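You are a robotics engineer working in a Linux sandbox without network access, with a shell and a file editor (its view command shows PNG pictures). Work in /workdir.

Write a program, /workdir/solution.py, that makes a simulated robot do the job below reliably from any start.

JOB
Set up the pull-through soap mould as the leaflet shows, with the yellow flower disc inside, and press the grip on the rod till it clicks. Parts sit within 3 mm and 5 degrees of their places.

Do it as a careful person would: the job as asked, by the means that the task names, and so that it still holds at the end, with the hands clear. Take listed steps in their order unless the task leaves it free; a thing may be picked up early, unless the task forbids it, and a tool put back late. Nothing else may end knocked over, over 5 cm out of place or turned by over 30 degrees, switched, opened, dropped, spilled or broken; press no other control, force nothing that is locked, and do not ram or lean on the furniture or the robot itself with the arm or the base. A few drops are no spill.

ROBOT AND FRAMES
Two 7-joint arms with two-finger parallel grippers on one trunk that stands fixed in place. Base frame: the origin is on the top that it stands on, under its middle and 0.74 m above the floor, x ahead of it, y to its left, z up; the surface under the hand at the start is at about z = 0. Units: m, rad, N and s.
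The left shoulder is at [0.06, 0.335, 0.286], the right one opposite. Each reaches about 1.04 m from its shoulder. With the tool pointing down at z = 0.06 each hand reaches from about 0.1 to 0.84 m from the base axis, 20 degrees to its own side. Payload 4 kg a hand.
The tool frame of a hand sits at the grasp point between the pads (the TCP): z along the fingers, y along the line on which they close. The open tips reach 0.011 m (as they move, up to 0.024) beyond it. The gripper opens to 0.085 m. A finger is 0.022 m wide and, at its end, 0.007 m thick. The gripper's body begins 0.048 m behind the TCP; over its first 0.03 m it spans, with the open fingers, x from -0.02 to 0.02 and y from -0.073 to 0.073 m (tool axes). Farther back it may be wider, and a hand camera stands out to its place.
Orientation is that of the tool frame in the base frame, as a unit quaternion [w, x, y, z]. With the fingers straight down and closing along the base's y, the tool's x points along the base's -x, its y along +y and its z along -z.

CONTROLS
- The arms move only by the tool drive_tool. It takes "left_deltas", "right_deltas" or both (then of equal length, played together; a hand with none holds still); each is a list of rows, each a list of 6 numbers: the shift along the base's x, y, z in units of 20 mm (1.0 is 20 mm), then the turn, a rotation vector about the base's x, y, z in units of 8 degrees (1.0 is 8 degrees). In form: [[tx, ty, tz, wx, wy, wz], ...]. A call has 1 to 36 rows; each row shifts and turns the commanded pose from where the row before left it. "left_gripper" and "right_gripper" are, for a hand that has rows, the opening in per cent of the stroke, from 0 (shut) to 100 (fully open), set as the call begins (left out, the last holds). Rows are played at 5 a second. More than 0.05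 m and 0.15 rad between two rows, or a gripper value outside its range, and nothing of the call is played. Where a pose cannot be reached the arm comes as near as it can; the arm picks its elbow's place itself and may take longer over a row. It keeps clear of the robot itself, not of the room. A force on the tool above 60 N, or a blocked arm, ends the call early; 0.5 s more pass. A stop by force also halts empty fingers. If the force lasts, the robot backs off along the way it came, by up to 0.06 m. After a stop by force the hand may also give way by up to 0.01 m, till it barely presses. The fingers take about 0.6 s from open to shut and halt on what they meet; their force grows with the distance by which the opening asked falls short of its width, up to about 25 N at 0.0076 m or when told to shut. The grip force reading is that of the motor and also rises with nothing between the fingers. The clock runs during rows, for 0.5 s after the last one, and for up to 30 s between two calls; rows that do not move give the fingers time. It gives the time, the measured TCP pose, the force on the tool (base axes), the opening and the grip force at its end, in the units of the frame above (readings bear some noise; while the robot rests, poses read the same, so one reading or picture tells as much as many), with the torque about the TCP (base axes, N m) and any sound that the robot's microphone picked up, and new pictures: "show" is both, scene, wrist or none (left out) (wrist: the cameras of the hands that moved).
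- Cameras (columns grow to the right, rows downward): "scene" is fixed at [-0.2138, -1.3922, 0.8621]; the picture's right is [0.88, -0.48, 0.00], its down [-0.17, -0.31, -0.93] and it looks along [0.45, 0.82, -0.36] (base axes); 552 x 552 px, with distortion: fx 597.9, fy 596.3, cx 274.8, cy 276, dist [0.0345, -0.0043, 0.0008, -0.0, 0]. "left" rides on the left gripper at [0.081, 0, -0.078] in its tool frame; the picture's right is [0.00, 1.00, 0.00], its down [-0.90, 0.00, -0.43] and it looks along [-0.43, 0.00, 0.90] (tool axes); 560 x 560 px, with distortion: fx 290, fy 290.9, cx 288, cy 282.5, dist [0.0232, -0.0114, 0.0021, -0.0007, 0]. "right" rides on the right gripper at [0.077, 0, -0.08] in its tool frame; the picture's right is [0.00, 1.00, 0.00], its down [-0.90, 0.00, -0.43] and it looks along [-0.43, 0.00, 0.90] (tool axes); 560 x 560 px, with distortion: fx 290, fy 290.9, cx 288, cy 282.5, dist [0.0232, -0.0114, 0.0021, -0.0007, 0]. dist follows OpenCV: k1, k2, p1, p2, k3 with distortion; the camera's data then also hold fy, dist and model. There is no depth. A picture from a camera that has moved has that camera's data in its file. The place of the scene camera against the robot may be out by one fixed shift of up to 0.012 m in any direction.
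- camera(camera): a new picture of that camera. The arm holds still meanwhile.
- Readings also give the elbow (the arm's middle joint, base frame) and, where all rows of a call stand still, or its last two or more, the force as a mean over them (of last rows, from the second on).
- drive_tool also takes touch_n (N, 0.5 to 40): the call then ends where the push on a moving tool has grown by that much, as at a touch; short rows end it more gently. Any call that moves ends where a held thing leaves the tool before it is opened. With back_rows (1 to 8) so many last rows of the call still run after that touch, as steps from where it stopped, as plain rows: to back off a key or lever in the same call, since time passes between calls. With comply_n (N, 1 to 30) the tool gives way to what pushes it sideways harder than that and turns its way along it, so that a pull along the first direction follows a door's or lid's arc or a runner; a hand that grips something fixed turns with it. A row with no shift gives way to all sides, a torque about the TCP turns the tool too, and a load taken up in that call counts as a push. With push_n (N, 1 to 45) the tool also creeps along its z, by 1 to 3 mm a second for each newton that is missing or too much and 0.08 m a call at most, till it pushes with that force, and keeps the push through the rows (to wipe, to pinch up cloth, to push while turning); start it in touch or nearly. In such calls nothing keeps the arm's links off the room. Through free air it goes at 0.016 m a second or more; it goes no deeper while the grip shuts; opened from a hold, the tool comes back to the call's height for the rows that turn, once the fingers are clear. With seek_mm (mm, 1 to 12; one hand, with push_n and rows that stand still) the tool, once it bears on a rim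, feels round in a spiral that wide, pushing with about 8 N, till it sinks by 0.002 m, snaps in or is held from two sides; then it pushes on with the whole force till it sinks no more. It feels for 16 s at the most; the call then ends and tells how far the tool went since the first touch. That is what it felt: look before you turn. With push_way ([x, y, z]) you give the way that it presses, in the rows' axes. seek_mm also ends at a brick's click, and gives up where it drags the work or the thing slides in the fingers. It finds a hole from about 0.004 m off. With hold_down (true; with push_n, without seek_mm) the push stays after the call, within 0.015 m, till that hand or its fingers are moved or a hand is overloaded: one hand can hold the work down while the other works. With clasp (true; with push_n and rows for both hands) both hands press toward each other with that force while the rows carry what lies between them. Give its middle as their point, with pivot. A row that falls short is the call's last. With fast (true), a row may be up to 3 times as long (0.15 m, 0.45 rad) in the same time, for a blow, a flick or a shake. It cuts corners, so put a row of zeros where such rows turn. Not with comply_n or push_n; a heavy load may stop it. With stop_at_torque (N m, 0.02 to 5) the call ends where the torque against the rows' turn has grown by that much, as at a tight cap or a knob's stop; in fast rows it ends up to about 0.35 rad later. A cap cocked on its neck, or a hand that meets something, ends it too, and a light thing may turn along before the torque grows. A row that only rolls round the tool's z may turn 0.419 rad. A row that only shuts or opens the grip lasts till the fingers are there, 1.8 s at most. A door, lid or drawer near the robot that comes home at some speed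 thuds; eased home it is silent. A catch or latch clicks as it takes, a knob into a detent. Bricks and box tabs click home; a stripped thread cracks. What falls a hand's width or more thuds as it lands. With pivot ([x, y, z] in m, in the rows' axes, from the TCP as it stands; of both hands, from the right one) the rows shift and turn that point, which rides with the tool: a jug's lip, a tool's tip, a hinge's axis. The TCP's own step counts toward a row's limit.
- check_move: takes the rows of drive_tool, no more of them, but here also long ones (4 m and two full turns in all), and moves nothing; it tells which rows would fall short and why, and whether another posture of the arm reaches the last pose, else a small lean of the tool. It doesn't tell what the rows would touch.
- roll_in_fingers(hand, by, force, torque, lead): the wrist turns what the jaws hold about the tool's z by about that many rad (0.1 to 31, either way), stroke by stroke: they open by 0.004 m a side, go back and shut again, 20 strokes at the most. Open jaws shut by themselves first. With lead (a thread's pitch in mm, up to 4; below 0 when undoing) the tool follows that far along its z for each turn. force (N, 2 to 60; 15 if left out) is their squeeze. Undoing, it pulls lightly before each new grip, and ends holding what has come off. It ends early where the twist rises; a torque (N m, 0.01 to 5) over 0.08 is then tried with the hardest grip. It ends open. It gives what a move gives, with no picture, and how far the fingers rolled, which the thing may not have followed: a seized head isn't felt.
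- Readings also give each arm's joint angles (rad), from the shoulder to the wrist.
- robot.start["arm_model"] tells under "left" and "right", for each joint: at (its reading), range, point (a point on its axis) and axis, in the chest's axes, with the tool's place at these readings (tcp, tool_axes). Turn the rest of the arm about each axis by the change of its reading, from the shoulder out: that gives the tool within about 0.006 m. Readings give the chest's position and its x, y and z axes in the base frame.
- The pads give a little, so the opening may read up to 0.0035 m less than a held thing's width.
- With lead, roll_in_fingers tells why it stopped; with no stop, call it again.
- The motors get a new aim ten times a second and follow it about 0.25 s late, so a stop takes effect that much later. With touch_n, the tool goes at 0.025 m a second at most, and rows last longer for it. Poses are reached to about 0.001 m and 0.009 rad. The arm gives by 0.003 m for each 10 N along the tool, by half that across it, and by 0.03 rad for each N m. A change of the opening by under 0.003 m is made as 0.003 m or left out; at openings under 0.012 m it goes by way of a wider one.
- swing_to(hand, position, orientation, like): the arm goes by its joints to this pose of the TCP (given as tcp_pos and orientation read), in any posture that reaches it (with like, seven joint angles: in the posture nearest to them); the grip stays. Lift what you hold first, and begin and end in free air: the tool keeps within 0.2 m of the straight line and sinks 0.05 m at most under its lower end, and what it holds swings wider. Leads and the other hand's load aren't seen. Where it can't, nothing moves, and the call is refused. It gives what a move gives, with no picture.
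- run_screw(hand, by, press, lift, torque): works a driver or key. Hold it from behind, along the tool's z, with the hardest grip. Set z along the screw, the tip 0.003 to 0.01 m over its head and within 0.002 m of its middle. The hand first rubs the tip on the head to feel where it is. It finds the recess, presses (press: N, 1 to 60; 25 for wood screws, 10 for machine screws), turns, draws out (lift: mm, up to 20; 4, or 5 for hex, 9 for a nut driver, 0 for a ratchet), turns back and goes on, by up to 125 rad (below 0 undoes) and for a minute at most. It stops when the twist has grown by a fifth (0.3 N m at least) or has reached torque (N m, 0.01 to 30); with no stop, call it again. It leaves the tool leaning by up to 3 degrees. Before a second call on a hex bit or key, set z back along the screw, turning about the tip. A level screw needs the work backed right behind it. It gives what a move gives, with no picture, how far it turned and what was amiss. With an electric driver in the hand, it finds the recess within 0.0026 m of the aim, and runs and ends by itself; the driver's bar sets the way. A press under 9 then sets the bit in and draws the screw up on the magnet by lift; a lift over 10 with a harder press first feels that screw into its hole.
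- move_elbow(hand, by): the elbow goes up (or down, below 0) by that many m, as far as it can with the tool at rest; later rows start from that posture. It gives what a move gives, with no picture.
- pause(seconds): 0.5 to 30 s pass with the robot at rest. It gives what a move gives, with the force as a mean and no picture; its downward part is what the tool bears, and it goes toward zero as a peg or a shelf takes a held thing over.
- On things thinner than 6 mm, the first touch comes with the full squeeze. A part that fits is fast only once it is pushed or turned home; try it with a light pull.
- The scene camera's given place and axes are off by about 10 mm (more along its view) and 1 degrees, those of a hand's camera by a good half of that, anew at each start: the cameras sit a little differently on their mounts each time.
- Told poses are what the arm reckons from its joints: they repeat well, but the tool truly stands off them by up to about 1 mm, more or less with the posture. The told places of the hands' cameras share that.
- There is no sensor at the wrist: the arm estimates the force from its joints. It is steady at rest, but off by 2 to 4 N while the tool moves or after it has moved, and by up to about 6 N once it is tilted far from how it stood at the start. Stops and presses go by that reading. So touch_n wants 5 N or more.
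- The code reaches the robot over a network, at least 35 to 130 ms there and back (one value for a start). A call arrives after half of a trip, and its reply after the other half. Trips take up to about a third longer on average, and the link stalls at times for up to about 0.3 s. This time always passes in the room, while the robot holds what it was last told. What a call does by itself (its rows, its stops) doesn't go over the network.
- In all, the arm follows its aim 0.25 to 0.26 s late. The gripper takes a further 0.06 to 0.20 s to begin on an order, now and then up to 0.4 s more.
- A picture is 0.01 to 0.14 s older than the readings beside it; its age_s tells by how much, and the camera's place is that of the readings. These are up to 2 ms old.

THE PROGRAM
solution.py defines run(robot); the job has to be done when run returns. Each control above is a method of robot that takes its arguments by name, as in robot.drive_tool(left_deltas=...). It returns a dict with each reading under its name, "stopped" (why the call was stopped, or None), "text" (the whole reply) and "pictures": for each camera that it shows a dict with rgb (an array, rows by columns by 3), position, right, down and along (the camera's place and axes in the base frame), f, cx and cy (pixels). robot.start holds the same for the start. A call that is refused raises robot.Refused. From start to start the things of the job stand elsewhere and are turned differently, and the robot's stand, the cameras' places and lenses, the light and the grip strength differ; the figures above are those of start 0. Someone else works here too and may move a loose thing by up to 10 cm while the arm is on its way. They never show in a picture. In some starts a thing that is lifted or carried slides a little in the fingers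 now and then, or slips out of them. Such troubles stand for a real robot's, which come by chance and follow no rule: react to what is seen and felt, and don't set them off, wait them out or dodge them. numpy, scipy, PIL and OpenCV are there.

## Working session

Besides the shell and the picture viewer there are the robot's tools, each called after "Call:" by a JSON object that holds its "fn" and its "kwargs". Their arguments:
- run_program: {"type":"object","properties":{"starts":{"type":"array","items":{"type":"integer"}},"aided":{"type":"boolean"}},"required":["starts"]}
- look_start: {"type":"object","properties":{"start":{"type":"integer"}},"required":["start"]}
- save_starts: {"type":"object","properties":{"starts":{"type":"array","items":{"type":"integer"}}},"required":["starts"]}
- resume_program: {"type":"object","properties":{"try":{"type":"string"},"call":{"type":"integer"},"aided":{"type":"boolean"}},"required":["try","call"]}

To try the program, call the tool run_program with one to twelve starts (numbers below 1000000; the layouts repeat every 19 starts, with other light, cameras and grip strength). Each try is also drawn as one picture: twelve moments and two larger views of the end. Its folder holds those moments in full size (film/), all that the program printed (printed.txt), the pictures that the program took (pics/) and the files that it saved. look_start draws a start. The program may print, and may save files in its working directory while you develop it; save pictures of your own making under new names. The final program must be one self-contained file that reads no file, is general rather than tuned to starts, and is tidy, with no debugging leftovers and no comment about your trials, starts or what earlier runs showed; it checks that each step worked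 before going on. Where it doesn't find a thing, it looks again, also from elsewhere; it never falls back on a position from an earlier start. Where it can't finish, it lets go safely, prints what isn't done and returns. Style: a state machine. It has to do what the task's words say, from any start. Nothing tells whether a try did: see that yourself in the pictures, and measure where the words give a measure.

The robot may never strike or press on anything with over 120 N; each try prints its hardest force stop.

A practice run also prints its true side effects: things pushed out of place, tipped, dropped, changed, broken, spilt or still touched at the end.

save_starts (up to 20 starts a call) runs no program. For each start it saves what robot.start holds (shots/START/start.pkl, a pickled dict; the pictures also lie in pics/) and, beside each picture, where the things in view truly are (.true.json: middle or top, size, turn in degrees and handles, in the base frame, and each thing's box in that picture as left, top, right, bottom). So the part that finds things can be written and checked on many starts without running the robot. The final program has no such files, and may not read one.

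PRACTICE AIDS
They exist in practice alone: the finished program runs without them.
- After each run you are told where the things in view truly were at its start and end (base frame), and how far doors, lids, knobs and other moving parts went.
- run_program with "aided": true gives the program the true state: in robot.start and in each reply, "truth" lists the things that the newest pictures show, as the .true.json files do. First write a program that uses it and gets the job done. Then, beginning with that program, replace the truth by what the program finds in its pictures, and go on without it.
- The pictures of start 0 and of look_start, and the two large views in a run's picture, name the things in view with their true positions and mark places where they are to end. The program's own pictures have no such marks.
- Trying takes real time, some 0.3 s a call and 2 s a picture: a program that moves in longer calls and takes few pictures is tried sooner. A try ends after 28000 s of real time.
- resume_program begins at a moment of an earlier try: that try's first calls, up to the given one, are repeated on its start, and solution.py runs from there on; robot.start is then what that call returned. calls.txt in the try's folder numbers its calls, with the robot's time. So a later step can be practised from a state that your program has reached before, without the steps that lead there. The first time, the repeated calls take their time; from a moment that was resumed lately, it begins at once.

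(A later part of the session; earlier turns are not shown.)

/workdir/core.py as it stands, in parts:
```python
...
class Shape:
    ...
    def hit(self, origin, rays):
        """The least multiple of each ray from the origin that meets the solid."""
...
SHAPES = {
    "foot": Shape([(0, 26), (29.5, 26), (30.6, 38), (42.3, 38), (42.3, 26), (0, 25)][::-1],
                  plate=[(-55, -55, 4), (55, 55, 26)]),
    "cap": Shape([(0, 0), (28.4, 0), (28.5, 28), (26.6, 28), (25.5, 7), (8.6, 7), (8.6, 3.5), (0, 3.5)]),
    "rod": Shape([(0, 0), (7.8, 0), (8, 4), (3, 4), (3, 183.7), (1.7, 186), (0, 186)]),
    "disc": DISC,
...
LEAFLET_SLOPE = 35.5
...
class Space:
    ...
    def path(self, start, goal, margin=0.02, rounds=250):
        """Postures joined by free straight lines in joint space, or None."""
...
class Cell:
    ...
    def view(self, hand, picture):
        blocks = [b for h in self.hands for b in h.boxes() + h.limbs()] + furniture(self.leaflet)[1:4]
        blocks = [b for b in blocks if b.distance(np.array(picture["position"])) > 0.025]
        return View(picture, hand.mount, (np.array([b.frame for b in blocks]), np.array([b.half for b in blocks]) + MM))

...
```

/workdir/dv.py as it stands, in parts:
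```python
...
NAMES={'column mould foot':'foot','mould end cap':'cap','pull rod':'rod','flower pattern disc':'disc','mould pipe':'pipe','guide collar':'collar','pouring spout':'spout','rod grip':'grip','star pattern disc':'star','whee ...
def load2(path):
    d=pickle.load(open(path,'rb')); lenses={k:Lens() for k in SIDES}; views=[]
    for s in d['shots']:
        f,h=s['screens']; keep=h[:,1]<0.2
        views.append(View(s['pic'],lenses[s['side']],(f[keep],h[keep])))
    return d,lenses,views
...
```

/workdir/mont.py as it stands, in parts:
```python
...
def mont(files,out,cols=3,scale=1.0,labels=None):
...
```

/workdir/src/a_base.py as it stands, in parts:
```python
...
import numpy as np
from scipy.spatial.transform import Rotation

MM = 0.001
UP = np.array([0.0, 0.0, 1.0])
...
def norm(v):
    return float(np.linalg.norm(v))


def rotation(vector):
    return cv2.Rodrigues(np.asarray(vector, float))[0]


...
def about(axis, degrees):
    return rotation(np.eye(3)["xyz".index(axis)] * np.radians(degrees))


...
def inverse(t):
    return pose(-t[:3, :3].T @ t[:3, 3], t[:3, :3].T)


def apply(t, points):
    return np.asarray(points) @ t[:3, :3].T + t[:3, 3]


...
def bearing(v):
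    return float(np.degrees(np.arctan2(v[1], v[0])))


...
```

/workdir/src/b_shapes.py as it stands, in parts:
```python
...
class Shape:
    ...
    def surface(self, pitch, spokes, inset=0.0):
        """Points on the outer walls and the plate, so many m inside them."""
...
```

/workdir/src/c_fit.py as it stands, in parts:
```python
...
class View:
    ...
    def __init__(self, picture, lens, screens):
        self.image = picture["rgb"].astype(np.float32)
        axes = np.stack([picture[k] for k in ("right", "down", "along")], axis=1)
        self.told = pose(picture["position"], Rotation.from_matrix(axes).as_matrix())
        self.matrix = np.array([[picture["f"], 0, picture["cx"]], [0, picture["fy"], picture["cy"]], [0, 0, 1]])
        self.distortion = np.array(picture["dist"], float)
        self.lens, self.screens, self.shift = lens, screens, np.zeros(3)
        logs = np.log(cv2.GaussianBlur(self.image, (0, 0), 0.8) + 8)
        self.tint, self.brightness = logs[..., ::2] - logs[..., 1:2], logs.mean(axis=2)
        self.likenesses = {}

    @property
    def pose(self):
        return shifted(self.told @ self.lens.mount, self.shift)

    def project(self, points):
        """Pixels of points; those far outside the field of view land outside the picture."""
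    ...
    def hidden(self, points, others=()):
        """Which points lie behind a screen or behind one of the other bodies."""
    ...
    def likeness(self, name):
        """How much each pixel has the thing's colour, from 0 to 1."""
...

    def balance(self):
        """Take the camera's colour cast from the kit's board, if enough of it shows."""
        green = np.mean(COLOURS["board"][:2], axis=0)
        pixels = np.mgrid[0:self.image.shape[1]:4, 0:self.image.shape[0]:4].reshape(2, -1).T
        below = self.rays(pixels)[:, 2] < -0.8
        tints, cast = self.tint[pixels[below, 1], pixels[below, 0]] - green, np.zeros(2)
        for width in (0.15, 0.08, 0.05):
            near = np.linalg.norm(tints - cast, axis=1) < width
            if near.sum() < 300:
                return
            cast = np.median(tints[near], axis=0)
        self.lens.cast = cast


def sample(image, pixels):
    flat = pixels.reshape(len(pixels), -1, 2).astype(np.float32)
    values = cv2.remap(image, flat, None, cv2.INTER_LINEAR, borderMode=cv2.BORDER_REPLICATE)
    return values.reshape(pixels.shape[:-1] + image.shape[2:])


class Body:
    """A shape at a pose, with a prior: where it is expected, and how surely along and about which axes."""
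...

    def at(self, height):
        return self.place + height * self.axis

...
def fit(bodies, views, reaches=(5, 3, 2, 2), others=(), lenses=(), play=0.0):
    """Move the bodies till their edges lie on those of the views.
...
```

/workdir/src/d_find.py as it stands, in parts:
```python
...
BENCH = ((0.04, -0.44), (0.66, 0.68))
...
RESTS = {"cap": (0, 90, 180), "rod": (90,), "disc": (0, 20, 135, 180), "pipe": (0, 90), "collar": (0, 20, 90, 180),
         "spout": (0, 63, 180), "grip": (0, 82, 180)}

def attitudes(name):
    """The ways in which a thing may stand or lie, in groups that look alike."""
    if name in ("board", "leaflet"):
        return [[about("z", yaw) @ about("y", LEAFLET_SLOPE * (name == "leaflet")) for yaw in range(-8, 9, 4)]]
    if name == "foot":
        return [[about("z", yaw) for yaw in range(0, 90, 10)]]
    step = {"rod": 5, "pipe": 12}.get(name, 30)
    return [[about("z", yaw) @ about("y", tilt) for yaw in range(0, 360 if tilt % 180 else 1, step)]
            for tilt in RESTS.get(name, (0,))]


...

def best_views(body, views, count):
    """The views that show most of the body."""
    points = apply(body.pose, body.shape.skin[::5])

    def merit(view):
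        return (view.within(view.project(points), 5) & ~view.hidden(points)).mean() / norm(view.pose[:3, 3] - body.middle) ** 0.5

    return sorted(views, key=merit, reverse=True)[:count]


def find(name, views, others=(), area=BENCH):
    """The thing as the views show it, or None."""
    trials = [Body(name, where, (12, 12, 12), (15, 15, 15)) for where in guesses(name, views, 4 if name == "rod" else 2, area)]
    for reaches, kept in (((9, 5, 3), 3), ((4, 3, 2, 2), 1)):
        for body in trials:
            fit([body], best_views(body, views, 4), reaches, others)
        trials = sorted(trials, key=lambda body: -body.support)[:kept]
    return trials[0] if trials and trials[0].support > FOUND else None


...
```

```bash
cd /workdir; cat src/e_plan.py src/f_hand.py src/g_cell.py
```

```text
# ----------------------------------------------------------------------------
# Obstacles and paths
# ----------------------------------------------------------------------------

class Block:
    """A box as an obstacle; extra is clearance that it asks for beyond the usual."""

    def __init__(self, frame, half, extra=0.0):
        self.frame, self.inward, self.half, self.extra = frame, inverse(frame), np.array(half), extra

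    @classmethod
    def between(cls, low, high, frame=np.eye(4), extra=0.0):
        low, high = np.array(low), np.array(high)
        return cls(frame @ pose((low + high) / 2), (high - low) / 2, extra)

    def distance(self, points):
        over = np.abs(apply(self.inward, points)) - self.half
        return np.linalg.norm(np.maximum(over, 0), axis=-1) + np.minimum(over.max(axis=-1), 0) - self.extra


class Drum:
    """A cylinder along the z of its frame as an obstacle."""

    def __init__(self, frame, radius, low, high, extra=0.0):
        self.inward = inverse(frame @ pose(UP * (low + high) / 2))
        self.radius, self.half, self.extra = radius, (high - low) / 2, extra

    def distance(self, points):
        local = apply(self.inward, points)
        out, over = np.hypot(local[..., 0], local[..., 1]) - self.radius, np.abs(local[..., 2]) - self.half
        return np.hypot(np.maximum(out, 0), np.maximum(over, 0)) + np.minimum(np.maximum(out, over), 0) - self.extra


class Balls:
    """An arm's links as an obstacle."""

    def __init__(self, centres, radii):
        self.centres, self.radii = centres, radii

    def distance(self, points):
        square = (points ** 2).sum(axis=-1)[..., None] - 2 * points @ self.centres.T + (self.centres ** 2).sum(axis=-1)
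        return (np.sqrt(np.maximum(square, 0)) - self.radii).min(axis=-1)


def solids(body, extra=0.0):
    """A body as obstacles."""
    shape = body.shape
    drums = [Drum(body.pose, r * MM, low * MM, high * MM, extra)
             for r, low, high in DRUMS.get(body.name, [(shape.radius / MM, 0, shape.height / MM)])]
    return drums if shape.plate is None else drums + [Block.between(*shape.plate, body.pose, extra)]


def hand_points(opening, pitch):
    """Points on the hand's surface in the tool frame."""
    return np.vstack([box_points(frame, half, pitch * (1 if half.min() < 0.012 else 1.6))
                      for frame, half in hand_boxes(opening)])


def clearance(obstacles, tools, points):
    """For each tool pose, the least distance of its points from the obstacles."""
    placed = points @ tools[:, :3, :3].transpose(0, 2, 1) + tools[:, None, :3, 3]
    middle = (points.min(axis=0) + points.max(axis=0)) / 2
    bound = np.linalg.norm(points - middle, axis=1).max()
    middles = tools[:, :3, :3] @ middle + tools[:, :3, 3]
    least = np.full(len(tools), 0.05)
    for obstacle in obstacles:
        near = obstacle.distance(middles) < bound + 0.05
        if near.any():
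            least[near] = np.minimum(least[near], obstacle.distance(placed[near]).min(axis=1))
    return least


class Space:
    """Tells how much room one arm has, with its hand and load, among given obstacles."""

    def __init__(self, kinematics, obstacles, points):
        self.kinematics, self.obstacles, self.points = kinematics, obstacles, points
        self.pedestal = pedestal(kinematics)

    def links_room(self, q):
        tools, centres, radii = self.kinematics.links(q)
        room = np.min([(o.distance(centres) - radii).min(axis=1) for o in self.obstacles], axis=0)
        room = np.minimum(room, (self.pedestal.distance(centres[:, 12:]) - radii[12:]).min(axis=1))
        hand = np.concatenate([tools[:, None, :3, 3] + tools[:, None, :3, :3] @ p
                               for p in ([0, 0, -0.02], [0.06, 0, -0.1], [0, 0, -0.1])], axis=1)
        fold = np.linalg.norm(hand[:, :, None] - centres[:, None, :7], axis=3).min(axis=(1, 2)) - 0.11
        return np.minimum(room, fold), tools

    def room(self, q):
        room, tools = self.links_room(q)
        return np.minimum(room, clearance(self.obstacles + [self.pedestal], tools, self.points))

    def options(self, runs, posture, penalty=0.0):
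        """The runs of tool poses that the arm can follow, best first, as (cost, run's index, first posture)."""
        kinematics = self.kinematics
        hand_room = np.full(len(runs), np.inf)
        for step in reversed(range(runs.shape[1])):
            free = hand_room > MM
            hand_room[free] = np.minimum(hand_room[free], clearance(self.obstacles + [self.pedestal], runs[free, step], self.points))
        free = np.flatnonzero(hand_room > MM)
        q, index, swivel = kinematics.solve(runs[free, 0])
        if not len(q):
            return []
        index = free[index]
        first = q = kinematics.follow(q, runs[index, 0])[0]
        good, slack, room = np.ones(len(q), bool), np.full(len(q), 0.4), np.full(len(q), 0.04)
        for step in range(runs.shape[1]):
            q, reached = kinematics.follow(q, runs[index, step], 3)
            good &= reached
            slack, room = np.minimum(slack, kinematics.slack(q)), np.minimum(room, self.links_room(q)[0])
        cost = ((penalty + 100 * np.maximum(0.015 - hand_room, 0))[index] + 40 * (0.04 - room) + 5 * (0.4 - slack)
                + np.abs(swivel) / 80 + 0.25 * np.abs((first - posture) * JOINT_WEIGHT).sum(axis=1))
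        good &= (slack > 0.1) & (room > 0.01)
        return [(cost[i], index[i], first[i]) for i in np.argsort(cost) if good[i]]

    def path(self, start, goal, margin=0.02, rounds=250):
        """Postures joined by free straight lines in joint space, or None."""
        ends = np.array([start, goal])
        room_at_ends = self.room(ends)

        def free(a, b):
            count = int(np.abs((b - a) * JOINT_WEIGHT).sum() / 0.025) + 2
            line = a + (b - a) * np.linspace(0, 1, count)[:, None]
            from_ends = np.abs((line[:, None] - ends) * JOINT_WEIGHT).sum(axis=2)
            needed = np.minimum(margin, (room_at_ends - 0.002 + 0.08 * from_ends).min(axis=1))
            return all((self.room(line[part]) >= needed[part]).all()
                       for part in (slice(count // 2 % 6, None, 6), slice(None)))

        if free(start, goal):
            return [start, goal]
        random = np.random.default_rng(0)
        low, high = self.kinematics.limits.T + [[0.08], [-0.08]]
        trees = [[(start, None)], [(goal, None)]]

        def nearest(tree, q):
            return min(tree, key=lambda node: norm((node[0] - q) * JOINT_WEIGHT))

        def branch(node):
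            return [node[0]] + (branch(node[1]) if node[1] else [])

        for i in range(rounds):
            tree, other = trees[i % 2], trees[1 - i % 2]
            aim = start + (goal - start) * random.random() + random.normal(0, 0.3 + 0.6 * i / rounds, 7)
            if i < 12 or i % 10 < 2:
                aim = tree[random.integers(len(tree))][0]
                lifted = shifted(self.kinematics.forward(aim[None])[0][0], random.normal([0, 0, 0.09], 0.04))
                aim = self.kinematics.follow(aim[None], lifted[None], 3)[0][0]
            aim = np.clip(aim, low, high)
            near = nearest(tree, aim)
            step = near[0] + (aim - near[0]) * min(1, 0.3 / max(norm((aim - near[0]) * JOINT_WEIGHT), 1e-6))
            if not free(near[0], step):
                continue
            tree.append((step, near))
            meeting = nearest(other, step)
            if free(step, meeting[0]):
                route = branch(tree[-1])[::-1] + branch(meeting)
                route = route[::-1] if i % 2 else route
                short, at = [route[0]], 0
                while at < len(route) - 1:
                    at = next(k for k in range(len(route) - 1, at, -1) if k == at + 1 or free(route[at], route[k]))
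                    short.append(route[at])
                return short
        return None


JOINT_WEIGHT = np.array([0.35, 0.45, 0.3, 0.4, 0.25, 0.3, 0.1])
DRUMS = {"foot": [(42.3, 0, 38)], "rod": [(8, 0, 4), (3, 0, 186)], "spout": [(10, 0, 15), (22, 15, 28), (28, 28, 47)],
         **{name: [(21.5, 0, 3), (7.5, 0, 17)] for name in ("disc", "star", "wheel")}}


def pedestal(kinematics):
    return Drum(pose(kinematics.shoulder * [1, 1, 0]), 0.048, 0, 0.3)


def furniture(leaflet):
    """The bench, the robot's mast and the room; leaflet is the frame at the middle of the leaflet's lower edge."""
    shelf = leaflet[0, 3] - 0.04
    return [Block.between((-2, -2, -1), (2, 2, 0)),
            Block.between((-0.12, -0.045, 0), (0.085, 0.045, 0.14)),
            Block.between((-0.03, -0.03, 0), (0.03, 0.03, 0.85), pose((0, 0, 0.1), about("y", -11)), extra=0.005),
            Block.between((0, -0.21, 0), (0.15, 0.21, 0.33), leaflet, extra=0.003),
            Block.between((shelf, -2, 0.6), (2, 2, 2)),
            Block.between((shelf, -2, 0.48), (2, -0.38, 2)),
            Block.between((shelf, 0.62, 0.48), (2, 2, 2)),
            Block.between((shelf + 0.22, -2, 0), (2, 2, 2)),
            Block.between((-2, 0.71, 0), (2, 2, 2)),
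            Block.between((-2, -2, 0), (2, -0.46, 0.22))]


def fixtures(board):
    """The kit's board and the rod's cradle on it; board is the frame under the board's middle."""
    return [Block.between((-0.13, -0.29, 0), (0.13, 0.29, BOARD_TOP), board)] + [
        Block(board @ pose((0.094, y, 0.018)), (0.015, 0.006, 0.018), 0.002) for y in (-0.11, -0.246)]


# ----------------------------------------------------------------------------
# One arm
# ----------------------------------------------------------------------------

class Trouble(Exception):
    """A step did not go as planned."""


class Refusal(Trouble):
    """The robot refused a call, and nothing moved."""


class Hand:
    """An arm with its gripper, its camera and its load; readings is shared by both arms."""

    def __init__(self, robot, readings, side):
        self.robot, self.readings, self.side = robot, readings, side
        self.outward = 1 if side == "left" else -1
        self.kinematics = Kinematics(robot.start, side)
        self.lens = Lens()
        self.load, self.grasp, self.width = None, None, 0.0

    def reading(self, name):
        return np.array(self.readings[f"{self.side}_{name}"], float)

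    @property
    def pose(self):
        return pose(self.reading("tcp_pos"), Rotation.from_quat(np.roll(self.reading("orientation"), -1)).as_matrix())

    @property
    def posture(self):
        return self.reading("joint angles")

    @property
    def opening(self):
        return float(self.reading("opening"))

    def boxes(self):
        """The hand as blocks in the base frame."""
        tool = self.pose
        return [Block(tool @ frame, half) for frame, half in hand_boxes(self.opening)]

    def limbs(self):
        """The arm as blocks in the base frame."""
        tool, points, _ = (a[0] for a in self.kinematics.forward(self.posture[None]))
        joints = [self.kinematics.shoulder * [1, 1, 0], points[1], points[3], points[5], apply(tool, -0.145 * UP)]
        return [Block(pose((a + b) / 2, swing(UP, unit(b - a))), (0.048, 0.048, norm(b - a) / 2 + end))
                for a, b, end in zip(joints, joints[1:], (0, 0.05, 0.05, 0))]

    def points(self, opening=None, pitch=0.02):
        """Points on the hand and its load in the tool frame."""
        points = hand_points(self.opening if opening is None else opening, pitch)
        return np.vstack([points, apply(self.grasp, self.load.shape.skin)]) if self.load else points

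    def call(self, control, **arguments):
        try:
            reply = getattr(self.robot, control)(**arguments)
        except self.robot.Refused as refusal:
            raise Refusal(f"{control} was refused: {refusal}") from None
        self.readings.update(reply)
        if self.load:
            self.load.pose = self.pose @ self.grasp
        return reply

    def rows(self, rows, **options):
        return self.call("drive_tool", **{f"{self.side}_deltas": np.asarray(rows, float).tolist()}, **options)

    def drive(self, goal, pace=0.02, **options):
        """Go straight to the goal by so many m a row; gives why the move was stopped, if it was."""
        tool = self.pose
        shift, turn = goal[:3, 3] - tool[:3, 3], rotation_vector(goal[:3, :3] @ tool[:3, :3].T)
        count = min(int(max(norm(shift) / pace, norm(turn) / 0.08)) + 1, 36)
        return self.rows([np.r_[shift / 0.02, np.degrees(turn) / 8] / count] * count, **options)["stopped"]

    def set_fingers(self, opening):
        self.rows(np.zeros((3, 6)), **{f"{self.side}_gripper": float(np.clip(100 * opening / STROKE, 0, 100))})

    def swing_along(self, path):
        """Go through the postures, in pieces short enough for the tool to run nearly straight."""
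        for start, goal in zip(path, path[1:]):
            share = np.linspace(0, 1, 9)[:, None]
            places = self.kinematics.forward(start + (goal - start) * share)[0][:, :3, 3]
            bow = np.linalg.norm(places - places[0] - (places[-1] - places[0]) * share, axis=1).max()
            for q in np.linspace(start, goal, int(np.sqrt(bow / 0.045)) + 2)[1:]:
                tool = self.kinematics.forward(q[None])[0][0]
                stopped = self.call("swing_to", hand=self.side, position=tool[:3, 3].tolist(), like=q.tolist(),
                                    orientation=np.roll(Rotation.from_matrix(tool[:3, :3]).as_quat(), 1).tolist())["stopped"]
                if stopped:
                    raise Trouble(f"the {self.side} arm was stopped: {stopped}")


# ----------------------------------------------------------------------------
# The workplace
# ----------------------------------------------------------------------------

def camera_on(target, distance, azimuth, slant):
    """The tool pose whose camera looks at the target from this azimuth, so many degrees off the vertical."""
    axes = leaning(azimuth, slant - angle(CAMERA_VIEW, UP))
    return pose(target - axes @ (distance * CAMERA_VIEW + CAMERA_PLACE), axes)


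class Cell:
    """The two arms, and what is known of the things around them."""

    def __init__(self, robot):
        readings = dict(robot.start)
        self.robot = robot
        self.hands = [Hand(robot, readings, side) for side in SIDES]
        self.things = {}
        self.board, self.leaflet = None, pose((0.42, 0.1, 0))

    def other(self, hand):
        return self.hands[hand is self.hands[0]]

    def view(self, hand, picture):
        blocks = [b for h in self.hands for b in h.boxes() + h.limbs()] + furniture(self.leaflet)[1:4]
        blocks = [b for b in blocks if b.distance(np.array(picture["position"])) > 0.025]
        return View(picture, hand.mount, (np.array([b.frame for b in blocks]), np.array([b.half for b in blocks]) + MM))

    def look(self, hand):
        return self.view(hand, self.robot.camera(camera=hand.side)["pictures"][hand.side])

    def obstacles(self, hand, without=(), other_arm=True):
        found = furniture(self.leaflet)
        if self.board is None or not self.things:
            found.append(Block.between((0.1, -0.25, 0), (0.6, 0.6, 0.14)))
        else:
            found += fixtures(self.board)
        for body in self.things.values():
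            if body is not hand.load and body not in without:
                found += solids(body, 0.008 if body.name == "rod" else 0.003)
        other = self.other(hand)
        found.append(pedestal(other.kinematics))
        if other_arm:
            _, centres, radii = other.kinematics.links(other.posture[None])
            found += [Balls(centres[0], radii), Block.between((-0.04, -0.075, -0.17), (0.1, 0.075, 0.025), other.pose)]
        return found

    def travel(self, hand, options):
        """Take the hand to the start of the best run that a path leads to, and give that run's index."""
        space = Space(hand.kinematics, self.obstacles(hand), hand.points())
        for _, index, posture in options[:6]:
            path = space.path(hand.posture, posture)
            if path:
                with contextlib.suppress(Refusal):
                    hand.swing_along(path)
                    return index
        raise Trouble(f"there is no free way for the {hand.side} arm")

    def go(self, hand, poses, penalty=0.0):
        """Take the hand to the best of these poses."""
        space = Space(hand.kinematics, self.obstacles(hand), hand.points())
        poses = np.array(poses)
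        penalty = penalty + np.where(clearance(space.obstacles, poses, space.points) < 0.018, 20, 0)
        return self.travel(hand, space.options(poses[:, None], hand.posture, penalty))

    def park(self, hand):
        """Take the hand out to its own side, clear of the work."""
        place = np.array([0.27, 0.1 + 0.41 * hand.outward, 0.28])
        if norm(hand.pose[:3, 3] - place) > 0.06:
            self.go(hand, [pose(place + UP * up, leaning(azimuth, 0)) for azimuth in range(0, 360, 30) for up in (0, 0.04)])
```

```bash
cd /workdir; cat solution.py; cat dv.py; cat t9.py; cat spy.py; cat build.py; cat mont.py
```

```text
import sys; sys.path.insert(0,'/workdir')
from core import *
from spy import Spy
import pickle,time
def run(robot):
    robot=Spy(robot); C=Cell(robot); shots=[]
    def keep(h,pic,tag):
        v=C.view(h,pic); shots.append(dict(side=h.side,pic=pic,screens=v.screens,state={a:b for a,b in h.readings.items() if a not in('pictures','truth','arm_model')},tag=tag))
    def pic(h,tag): keep(h,robot.camera(camera=h.side)['pictures'][h.side],tag)
    b=np.array(robot.truth['column mould kit board']['centre'])*[1,1,0]
    lf=robot.truth['leaflet']
    C.leaflet=pose([lf['centre'][0]-0.097,lf['centre'][1],0])
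    for h in C.hands: keep(h,robot.start['pictures'][h.side],'start')
    for h in C.hands: h.drive(shifted(h.pose,[-0.05,0,0]))
    C.park(C.hands[1])
    for h in C.hands:
        sg=h.outward
        for az,sl,d,x,y in ((180,22,0.41,0.02,0.17),(270,26,0.38,0,0.2),(0,22,0.37,-0.08,0.13),(60,45,0.4,-0.04,0.03)):
            c=[(camera_on(b+[x,y*sg,0],d+e,(az+a)*sg,sl),abs(a)/20+e*30) for a in (0,-15,15,-30,30) for e in (0,0.03,0.06)]
            try:
                i=C.go(h,[x[0] for x in c],np.array([x[1] for x in c])); pic(h,'survey')
            except Trouble as e: print(h.side,az,e)
        C.park(h)
    if HANDPICS:
        L,R=C.hands
        C.go(L,[pose((0.3,0.2,0.2),leaning(0,0))])
        C.go(R,[camera_on(np.array([0.3,0.2,0.26]),0.24,-90,90)])
        for az,op in ((0,0.085),(0,0.015),(-90,0.015),(-90,0.05),(-180,0.05),(90,0.085),(90,0.015)):
            try: C.go(L,[pose((0.3,0.2,0.2),leaning(az,0))]); L.set_fingers(op); pic(R,'hand')
            except Trouble as e: print(e)
    pickle.dump(dict(truth=list(robot.truth.values()),shots=shots),open('data.pkl','wb'))
HANDPICS=False
from core import *
import pickle
from mont import mont
def q2R(q): return Rotation.from_quat([q[1],q[2],q[3],q[0]]).as_matrix()
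NAMES={'column mould foot':'foot','mould end cap':'cap','pull rod':'rod','flower pattern disc':'disc','mould pipe':'pipe','guide collar':'collar','pouring spout':'spout','rod grip':'grip','star pattern disc':'star','wheel pattern disc':'wheel','column mould kit board':'board','leaflet':'leaflet'}
def load2(path):
    d=pickle.load(open(path,'rb')); lenses={k:Lens() for k in SIDES}; views=[]
    for s in d['shots']:
        f,h=s['screens']; keep=h[:,1]<0.2
        views.append(View(s['pic'],lenses[s['side']],(f[keep],h[keep])))
    return d,lenses,views
def draw(view,bodies,zoom=1,crop=None,gain=1.3,size=560):
    im=cv2.convertScaleAbs(view.image[:,:,::-1],alpha=gain)
    x0=y0=0
    if crop is not None:
        c=view.project(crop); h=size/zoom/2; x0,y0=c[0]-h,c[1]-h
    M=np.array([[zoom,0,-x0*zoom],[0,zoom,-y0*zoom]],float)
    im=cv2.warpAffine(im,M,(size,size),flags=cv2.INTER_CUBIC)
    for b in bodies:
        e=b.edges(view,bodies)
        if e is None: continue
        for u in e[1]: cv2.circle(im,tuple(np.round((u-[x0,y0])*zoom*16).astype(int)),16 if zoom>1 else 8,(255,0,255),-1,cv2.LINE_AA,4)
    return im
from dv import *
import glob,sys,time
def one(path):
    t0=time.time(); d,lenses,views=load2(path); out=[path[9:16]]
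    T={NAMES[t['name']]:t for t in d['truth']}
    for v in views[:2]: v.balance()
    B={}
    for n in('board','leaflet'):
        b=Body(n,guesses(n,views[:2],1)[0],(20,20,0.1),(.01,.01,5)); fit([b],views[:2],(20,12,6,3),play=0.008); B[n]=b
        for v in views: v.shift=np.zeros(3)
        out.append('%s0 %s %.2f'%(n[0],np.round((b.middle-T[n]['centre'])[:2]*1000).astype(int),b.support))
    sv=views[2:]; L=list(lenses.values())
    for n in('foot','cap','star','wheel','disc'):
        g=guesses(n,sv,1)
        if g: B[n]=Body(n,g[0],(15,15,5),(5,5,10))
    fit([b for n,b in B.items() if n!='leaflet'],views,(18,12,8,5,3),lenses=L)
    t1=time.time()
    for n in('foot','cap','spout','disc','star','wheel','pipe','collar','grip','ring','rod'):
        b=find(n,sv,[x for m,x in B.items() if m not in('board','leaflet')])
        if b: B[n]=b.expect((30,30,30),(30,30,30))
        else: B.pop(n,None); out.append('MISSING '+n)
    t2=time.time()
    fit(list(B.values()),views,(4,3,2,2),lenses=L)
    for n,b in B.items():
        if n in T and n not in('board','leaflet'):
            e=(b.middle-T[n]['centre'])*1000; dt=min(abs(b.tilt-T[n]['tilt']),abs(180-b.tilt-T[n]['tilt']) if n=='pipe' else 999)
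            out.append('%s %.1f/%.1f/%.2f'%(n[:2],norm(e),dt,b.support)+(' <<<<' if norm(e)>2 or dt>2.5 else ''))
    out.append('t %.0f %.0f %.0f'%(t1-t0,t2-t1,time.time()-t2))
    return ' '.join(out),dict(path=path,lenses=lenses,poses={n:b.pose for n,b in B.items()})
if __name__=='__main__':
    from multiprocessing import Pool
    files=sorted(glob.glob('runs/01[34]_*/data.pkl'),key=lambda f:int(f.split('start')[1].split('/')[0]))
    if len(sys.argv)>1: files=[files[int(i)] for i in sys.argv[1:]]
    R=[]
    for o,r in Pool(2).imap(one,files): print(o,flush=True); R.append(r)
    if len(sys.argv)==1: pickle.dump(R,open('refs.pkl','wb'))
# development wrapper: logs calls, keeps pictures with their state
import sys; sys.path.insert(0,'/workdir')
import core,pickle,time,numpy as np
class Spy:
    def __init__(s,robot,verbose=False):
        s._r=robot; s.start=robot.start; s.Refused=robot.Refused; s.n=0; s.verbose=verbose; s.truth={}; s.note(robot.start)
    def note(s,o):
        for t in o.get('truth') or []:
            if t['centre'][2]<0.55: s.truth[t['name']]=t
    def __getattr__(s,name):
        f=getattr(s._r,name)
        def g(**k):
            try: o=f(**k)
            except s.Refused as e:
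                print('   !! refused',name,e,{a:np.round(b,2).tolist() if isinstance(b,list) else b for a,b in k.items() if 'deltas' not in a}); raise
            s.n+=1; s.note(o)
            extra=[l for l in o['text'].split('\n') if not l.startswith(('t:','left_','right_','chest','head pan','left joints','right joints','picture','truth'))]
            if name!='camera' and (extra or s.verbose): print('   #%d %s'%(s.n,name),' | '.join(extra)[:400])
            return o
        return g
import glob,sys
src=''.join(open(f).read() for f in sorted(glob.glob('/workdir/src/*.py')))
open('/workdir/core.py','w').write(src)
if len(sys.argv)>1: open('/workdir/solution.py','w').write(src)
import sys,cv2,numpy as np
def mont(files,out,cols=3,scale=1.0,labels=None):
    ims=[]
    for i,f in enumerate(files):
        im=cv2.imread(f) if isinstance(f,str) else f.copy()
        im=cv2.resize(im,(int(560*scale),int(560*scale)),interpolation=cv2.INTER_AREA if scale<1 else cv2.INTER_CUBIC)
        lab=labels[i] if labels else (f[-34:] if isinstance(f,str) else str(i))
        cv2.putText(im,lab,(3,14),0,0.45,(0,255,255),1)
        ims.append(im)
    while len(ims)%cols: ims.append(np.zeros_like(ims[0]))
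    cv2.imwrite(out,np.vstack([np.hstack(ims[i:i+cols]) for i in range(0,len(ims),cols)]))
if __name__=='__main__':
    mont(sys.argv[4:],sys.argv[1],int(sys.argv[2]),float(sys.argv[3]))
```

View /workdir/start0/pics/000_scene.png

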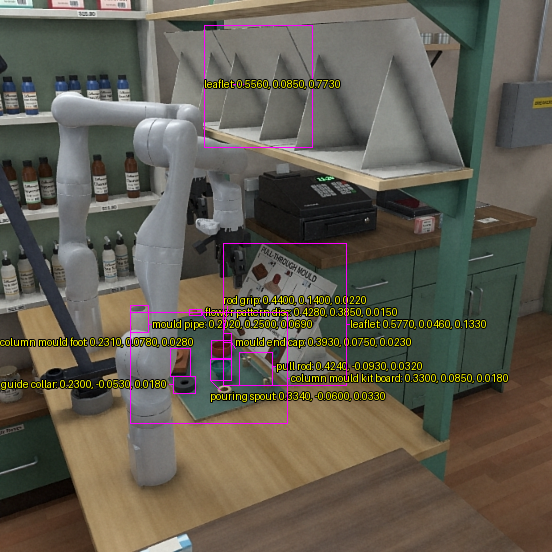

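```bash
cd /workdir; python3 build.py; cat > t11.py <<'E'
from dv import *
import sys
d,lenses,views=load2(sys.argv[1])
mont([cv2.convertScaleAbs(v.image[:,:,::-1],alpha=1.2) for v in views],'v/a.png',4,0.7)
for t in d['truth']: print(t)
E
python3 t11.py runs/013_start38/data.pkl
```

```text
{'name': 'column mould foot', 'centre': [0.231, 0.078, 0.028], 'size': [0.11, 0.11, 0.038], 'yaw': -116.0, 'tilt': 0, 'foot_top_z': [0.009, 0.047]}
{'name': 'mould end cap', 'centre': [0.393, 0.075, 0.023], 'size': [0.057, 0.057, 0.028], 'yaw': -171.0, 'tilt': 0, 'foot_top_z': [0.009, 0.037]}
{'name': 'pull rod', 'centre': [0.424, -0.093, 0.032], 'size': [0.016, 0.016, 0.186], 'yaw': 0.0, 'tilt': 90, 'foot_top_z': [0.022, 0.042]}
{'name': 'flower pattern disc', 'centre': [0.428, 0.384, 0.015], 'size': [0.043, 0.043, 0.017], 'yaw': -42.0, 'tilt': 19, 'foot_top_z': [-0.003, 0.033]}
{'name': 'mould pipe', 'centre': [0.202, 0.25, 0.069], 'size': [0.05, 0.05, 0.12], 'yaw': 102.0, 'tilt': 0, 'foot_top_z': [0.009, 0.129]}
{'name': 'guide collar', 'centre': [0.23, -0.053, 0.018], 'size': [0.057, 0.057, 0.017], 'yaw': 87.0, 'tilt': 0, 'foot_top_z': [0.009, 0.026]}
{'name': 'pouring spout', 'centre': [0.334, -0.06, 0.033], 'size': [0.056, 0.056, 0.047], 'yaw': -29.0, 'tilt': 0, 'foot_top_z': [0.009, 0.056]}
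{'name': 'rod grip', 'centre': [0.44, 0.14, 0.022], 'size': [0.022, 0.022, 0.025], 'yaw': 12.0, 'tilt': 0, 'foot_top_z': [0.009, 0.034]}
{'name': 'star pattern disc', 'centre': [0.285, 0.188, 0.018], 'size': [0.043, 0.043, 0.017], 'yaw': -90.0, 'tilt': 0, 'foot_top_z': [0.009, 0.026]}
{'name': 'wheel pattern disc', 'centre': [0.285, 0.332, 0.018], 'size': [0.043, 0.043, 0.017], 'yaw': -90.0, 'tilt': 0, 'foot_top_z': [0.009, 0.026]}
{'name': 'leaflet', 'centre': [0.577, 0.046, 0.133], 'size': [0.42, 0.193, 0.265], 'yaw': -89.0, 'tilt': 0, 'foot_top_z': [0.0, 0.265]}
{'name': 'column mould kit board', 'centre': [0.33, 0.085, 0.018], 'size': [0.58, 0.26, 0.036], 'yaw': -90.0, 'tilt': 0, 'foot_top_z': [0.0, 0.036]}
```

View /workdir/v/a.png

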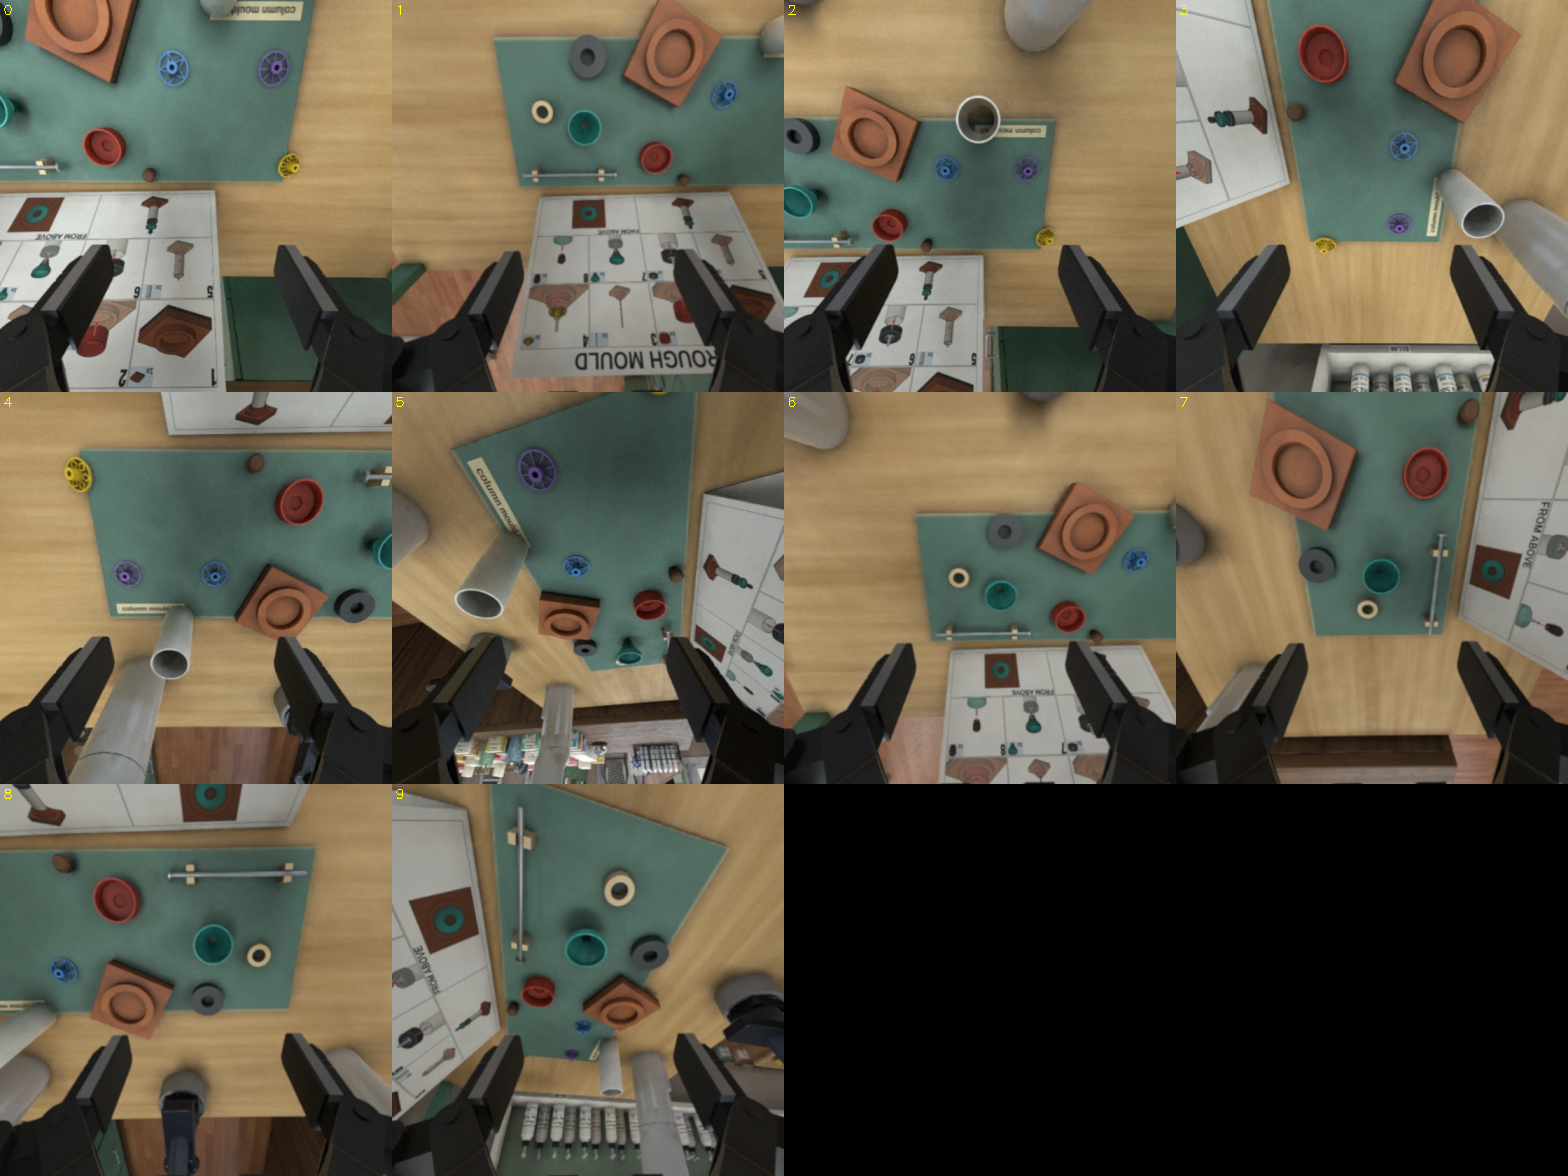

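```bash
cd /workdir; python3 - <<'E'
import re
p='src/d_find.py'; s=open(p).read()
a=s.index('def attitudes'); b=s.index('def best_views')
s=s[:a]+'''def find_sheet(name, views):
    """The board or the leaflet, placed so that its outline takes in the most of its colour."""
    shape, slope = SHAPES[name], about("y", LEAFLET_SLOPE * (name == "leaflet"))
    sights = [(view.pose[:3, 3], view.rays(view.grid), sample(view.votes(name), view.grid[:, None])[:, 0]) for view in views]

    def placed(x):
        return pose((x[0], x[1], 0), rotation(UP * x[2]) @ slope)

    def loss(x):
        frame = placed(x)
        return -sum(votes[np.isfinite(shape.hit(apply(inverse(frame), eye), rays @ frame[:3, :3]))].sum()
                    for eye, rays, votes in sights)

    best = min(np.mgrid[0.2:0.7:0.1, -0.2:0.5:0.1, 0:1].reshape(3, -1).T, key=loss)
    for step in (0.04, 0.01):
        best = minimize(loss, best, method="Nelder-Mead", options={
            "initial_simplex": best + np.vstack([np.zeros(3), np.diag([1, 1, 2])]) * step, "xatol": MM, "fatol": np.inf}).x
    return Body(name, placed(best), (30, 30, 0.1), (0.01, 0.01, 5)) if loss(best) < -300 else None


def attitudes(name):
    """The ways in which a thing may stand or lie, in groups that look alike."""
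    if name == "foot":
        return [[about("z", yaw) for yaw in range(0, 90, 10)]]
    step = {"rod": 5, "pipe": 12}.get(name, 30)
    return [[about("z", yaw) @ about("y", tilt) for yaw in range(0, 360 if tilt % 180 else 1, step)]
            for tilt in RESTS.get(name, (0,))]


def guesses(name, views, count, area=BENCH):
    """Poses at which the thing's colour fills its shape in the views; so many for each way of resting."""
    shape, maps = SHAPES[name], [view.votes(name) for view in views]
    thin = name == "rod"
    pitch = 0.003 if thin else 0.005
    grid = np.mgrid[area[0][0]:area[1][0]:pitch, area[0][1]:area[1][1]:pitch, 0:1].reshape(3, -1).T
    points = np.unique((shape.surface(0.012, 6, 0.003 if thin else 0.001) - UP * shape.height / 2).round(3), axis=0)
    spread = [cv2.dilate(m, np.ones((5, 5) if thin else (15, 15))) for m in maps]

    def votes(images, places):
        chunks = np.array_split(places, len(places) // 30000 + 1)
        return np.concatenate([sum(sample(image, view.project(chunk)).mean(axis=1) for image, view in zip(images, views))
                               for chunk in chunks])

    found = []
    for group in attitudes(name):
        resting = -((shape.skin - UP * shape.height / 2) @ group[0].T)[:, 2].min() + 0.004 * (name == "foot")
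        middles = np.vstack([grid + UP * (resting + height) for height in (0.007, 0.025)])
        strength = votes(spread, middles[:, None])
        likely = np.argsort(-strength)[:900 if len(group) < 40 else 500]
        middles = middles[likely[strength[likely] > 0]]
        if not len(middles):
            continue
        scores = np.array([votes(maps, middles[:, None] + points @ axes.T) for axes in group])
        for _ in range(count):
            turn, place = np.unravel_index(scores.argmax(), scores.shape)
            if scores[turn, place] < -0.6 * len(views):
                break
            found.append(pose(middles[place] - group[turn][:, 2] * shape.height / 2, group[turn]))
            near = np.linalg.norm(middles - middles[place], axis=1) < max(0.02, shape.height / 4)
            alike = np.array([axes[:, 2] @ group[turn][:, 2] > 0.5 for axes in group])
            scores[np.ix_(alike, near)] = -np.inf
    return found


'''+s[b:]
s=s.replace("key=lambda body: -body.support)[:kept]","key=lambda body: -body.evidence)[:kept]")
open(p,'w').write(s)
p='src/c_fit.py'; s=open(p).read()
s=s.replace('''        self.likenesses = {}

''','''        self.grid = np.mgrid[2:self.image.shape[0]:4, 2:self.image.shape[1]:4][::-1].reshape(2, -1).T
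        self.likenesses, self.open = {}, None

''')
s=s.replace('''    def balance(self):''','''    def votes(self, name):
        """How much each pixel speaks for the thing (1) or against it (-1); 0 where the bench is hidden."""
        if self.open is None:
            eye, rays = self.pose[:3, 3], self.rays(self.grid)
            bench = eye + rays * ((0.03 - eye[2]) / np.minimum(rays[:, 2], -0.1))[:, None]
            seen = ((rays[:, 2] < -0.1) & ~self.hidden(bench)).reshape(-1, len(np.unique(self.grid[:, 0])))
            self.open = cv2.resize(seen.astype(np.float32), self.image.shape[1::-1])
            self.open[[0, -1]] = self.open[:, [0, -1]] = 0
        return (2 * self.likeness(name) - 1) * self.open

    def balance(self):''')
s=s.replace('''        pixels = np.mgrid[0:self.image.shape[1]:4, 0:self.image.shape[0]:4].reshape(2, -1).T
        below = self.rays(pixels)[:, 2] < -0.8
        tints, cast = self.tint[pixels[below, 1], pixels[below, 0]] - green, np.zeros(2)
''','''        below = self.grid[self.rays(self.grid)[:, 2] < -0.8]
        tints, cast = self.tint[below[:, 1], below[:, 0]] - green, np.zeros(2)
''')
s=s.replace('''    def at(self, height):''','''    @property
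    def evidence(self):
        """How much the edges that were found outweigh those that were missed."""
        return self.seen * (self.support - 0.25)

    def at(self, height):''')
open(p,'w').write(s)
p='src/a_base.py'; s=open(p).read()
s=s.replace("from scipy.spatial","from scipy.optimize import minimize\nfrom scipy.spatial")
open(p,'w').write(s)
E
python3 build.py
cat > t12.py <<'E'
from dv import *
import glob,sys,time
def one(path):
    t0=time.time(); d,lenses,views=load2(path); out=[path[9:16]]
    T={NAMES[t['name']]:t for t in d['truth']}
    for v in views[:2]: v.balance()
    for n in('board','leaflet'):
        b=find_sheet(n,views[:2])
        out.append('%s %s yaw %.1f/%.0f'%(n[0],np.round((b.middle-T[n]['centre'])[:2]*1000).astype(int),bearing(b.pose[:3,0]),T[n]['yaw']+90))
        fit([b],views[:2],(12,6,3),play=0.008)
        for v in views: v.shift=np.zeros(3)
        out.append('-> %s %.1f %.2f |'%(np.round((b.middle-T[n]['centre'])[:2]*1000).astype(int),bearing(b.pose[:3,0]),b.support))
    return ' '.join(out)+' %.1f'%(time.time()-t0)
if __name__=='__main__':
    from multiprocessing import Pool
    files=sorted(glob.glob('runs/01[34]_*/data.pkl'),key=lambda f:int(f.split('start')[1].split('/')[0]))
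    for o in Pool(2).imap(one,files): print(o,flush=True)
E
export OMP_NUM_THREADS=1 OPENBLAS_NUM_THREADS=1; python3 t12.py
```

```text
start38 b [1 0] yaw 1.8/0 -> [ 0 -2] 0.9 0.46 | l [ 1 -2] yaw 1.5/1 -> [ 1 -2] 1.0 0.63 | 1.2
start39 b [8 0] yaw 1.6/1 -> [ 3 -5] 1.1 0.54 | l [4 3] yaw -0.3/0 -> [2 4] 0.1 0.56 | 1.2
start40 b [0 3] yaw 0.1/-1 -> [-5  1] -0.4 0.52 | l [-10   0] yaw -0.2/0 -> [-5 -1] -0.1 0.61 | 1.2
start41 b [1 0] yaw 0.5/-1 -> [-2  0] -0.7 0.71 | l [-3  1] yaw -0.1/0 -> [-2 -2] -0.2 0.56 | 1.3
start42 b [-1  1] yaw -0.3/0 -> [ 0 -2] -0.5 0.60 | l [ 1 -6] yaw -0.4/1 -> [ 3 -4] 0.1 0.66 | 1.1
start43 b [1 3] yaw -0.0/0 -> [-2  3] -0.1 0.58 | l [-2  1] yaw -0.1/0 -> [-1  3] -0.2 0.68 | 1.1
start44 b [ 6 -3] yaw 0.2/0 -> [ 4 -1] 0.0 0.63 | l [2 0] yaw 0.2/0 -> [3 0] -0.1 0.72 | 1.2
start45 b [2 7] yaw -0.0/0 -> [-2  4] -0.3 0.53 | l [-1  0] yaw -0.0/0 -> [-2  1] -0.6 0.77 | 1.2
start46 b [ 5 -1] yaw 0.2/0 -> [ 1 -3] 0.1 0.56 | l [  1 -11] yaw 0.5/1 -> [ 1 -9] 0.6 0.74 | 1.2
start47 b [13 -3] yaw 0.2/0 -> [8 0] 0.2 0.55 | l [1 0] yaw -0.1/-1 -> [4 0] -1.2 0.53 | 1.3
start48 b [-2 -3] yaw 1.2/1 -> [-3  1] 1.3 0.57 | l [-2  3] yaw 0.1/0 -> [-1  4] 0.2 0.62 | 1.2
start49 b [-5  1] yaw -1.2/0 -> [-7  5] -0.2 0.64 | l [-5  2] yaw -0.2/-2 -> [-7  3] -1.9 0.81 | 1.3
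start50 b [ 6 -6] yaw -1.9/0 -> [ 6 -2] -0.6 0.31 | l [ 3 -1] yaw -0.3/0 -> [3 0] 0.3 0.79 | 1.2
start51 b [ 8 -3] yaw 2.0/2 -> [ 3 -3] 1.5 0.69 | l [8 2] yaw 1.9/0 -> [ 5 -1] -0.1 0.82 | 1.1
start52 b [ 1 -7] yaw 0.1/0 -> [-2 -7] 0.5 0.52 | l [-1 -3] yaw 0.8/-1 -> [-2 -5] -0.2 0.68 | 1.3
start53 b [-2  9] yaw -1.0/-1 -> [-4  6] -0.5 0.73 | l [-3  3] yaw 0.7/0 -> [-3  4] 0.7 0.72 | 1.3
start54 b [ 0 -3] yaw -6.1/-4 -> [ 3 -1] -4.6 0.30 | l [-1 -3] yaw 3.2/1 -> [ 3 -3] 1.3 0.69 | 1.2
start55 b [4 0] yaw 1.1/1 -> [-2 -2] 1.0 0.48 | l [-4 -1] yaw 0.6/0 -> [-2 -4] 0.2 0.66 | 1.2
start56 b [4 3] yaw 2.3/0 -> [1 2] 1.2 0.44 | l [1 4] yaw 2.6/1 -> [-1  1] 1.5 0.57 | 1.1
```

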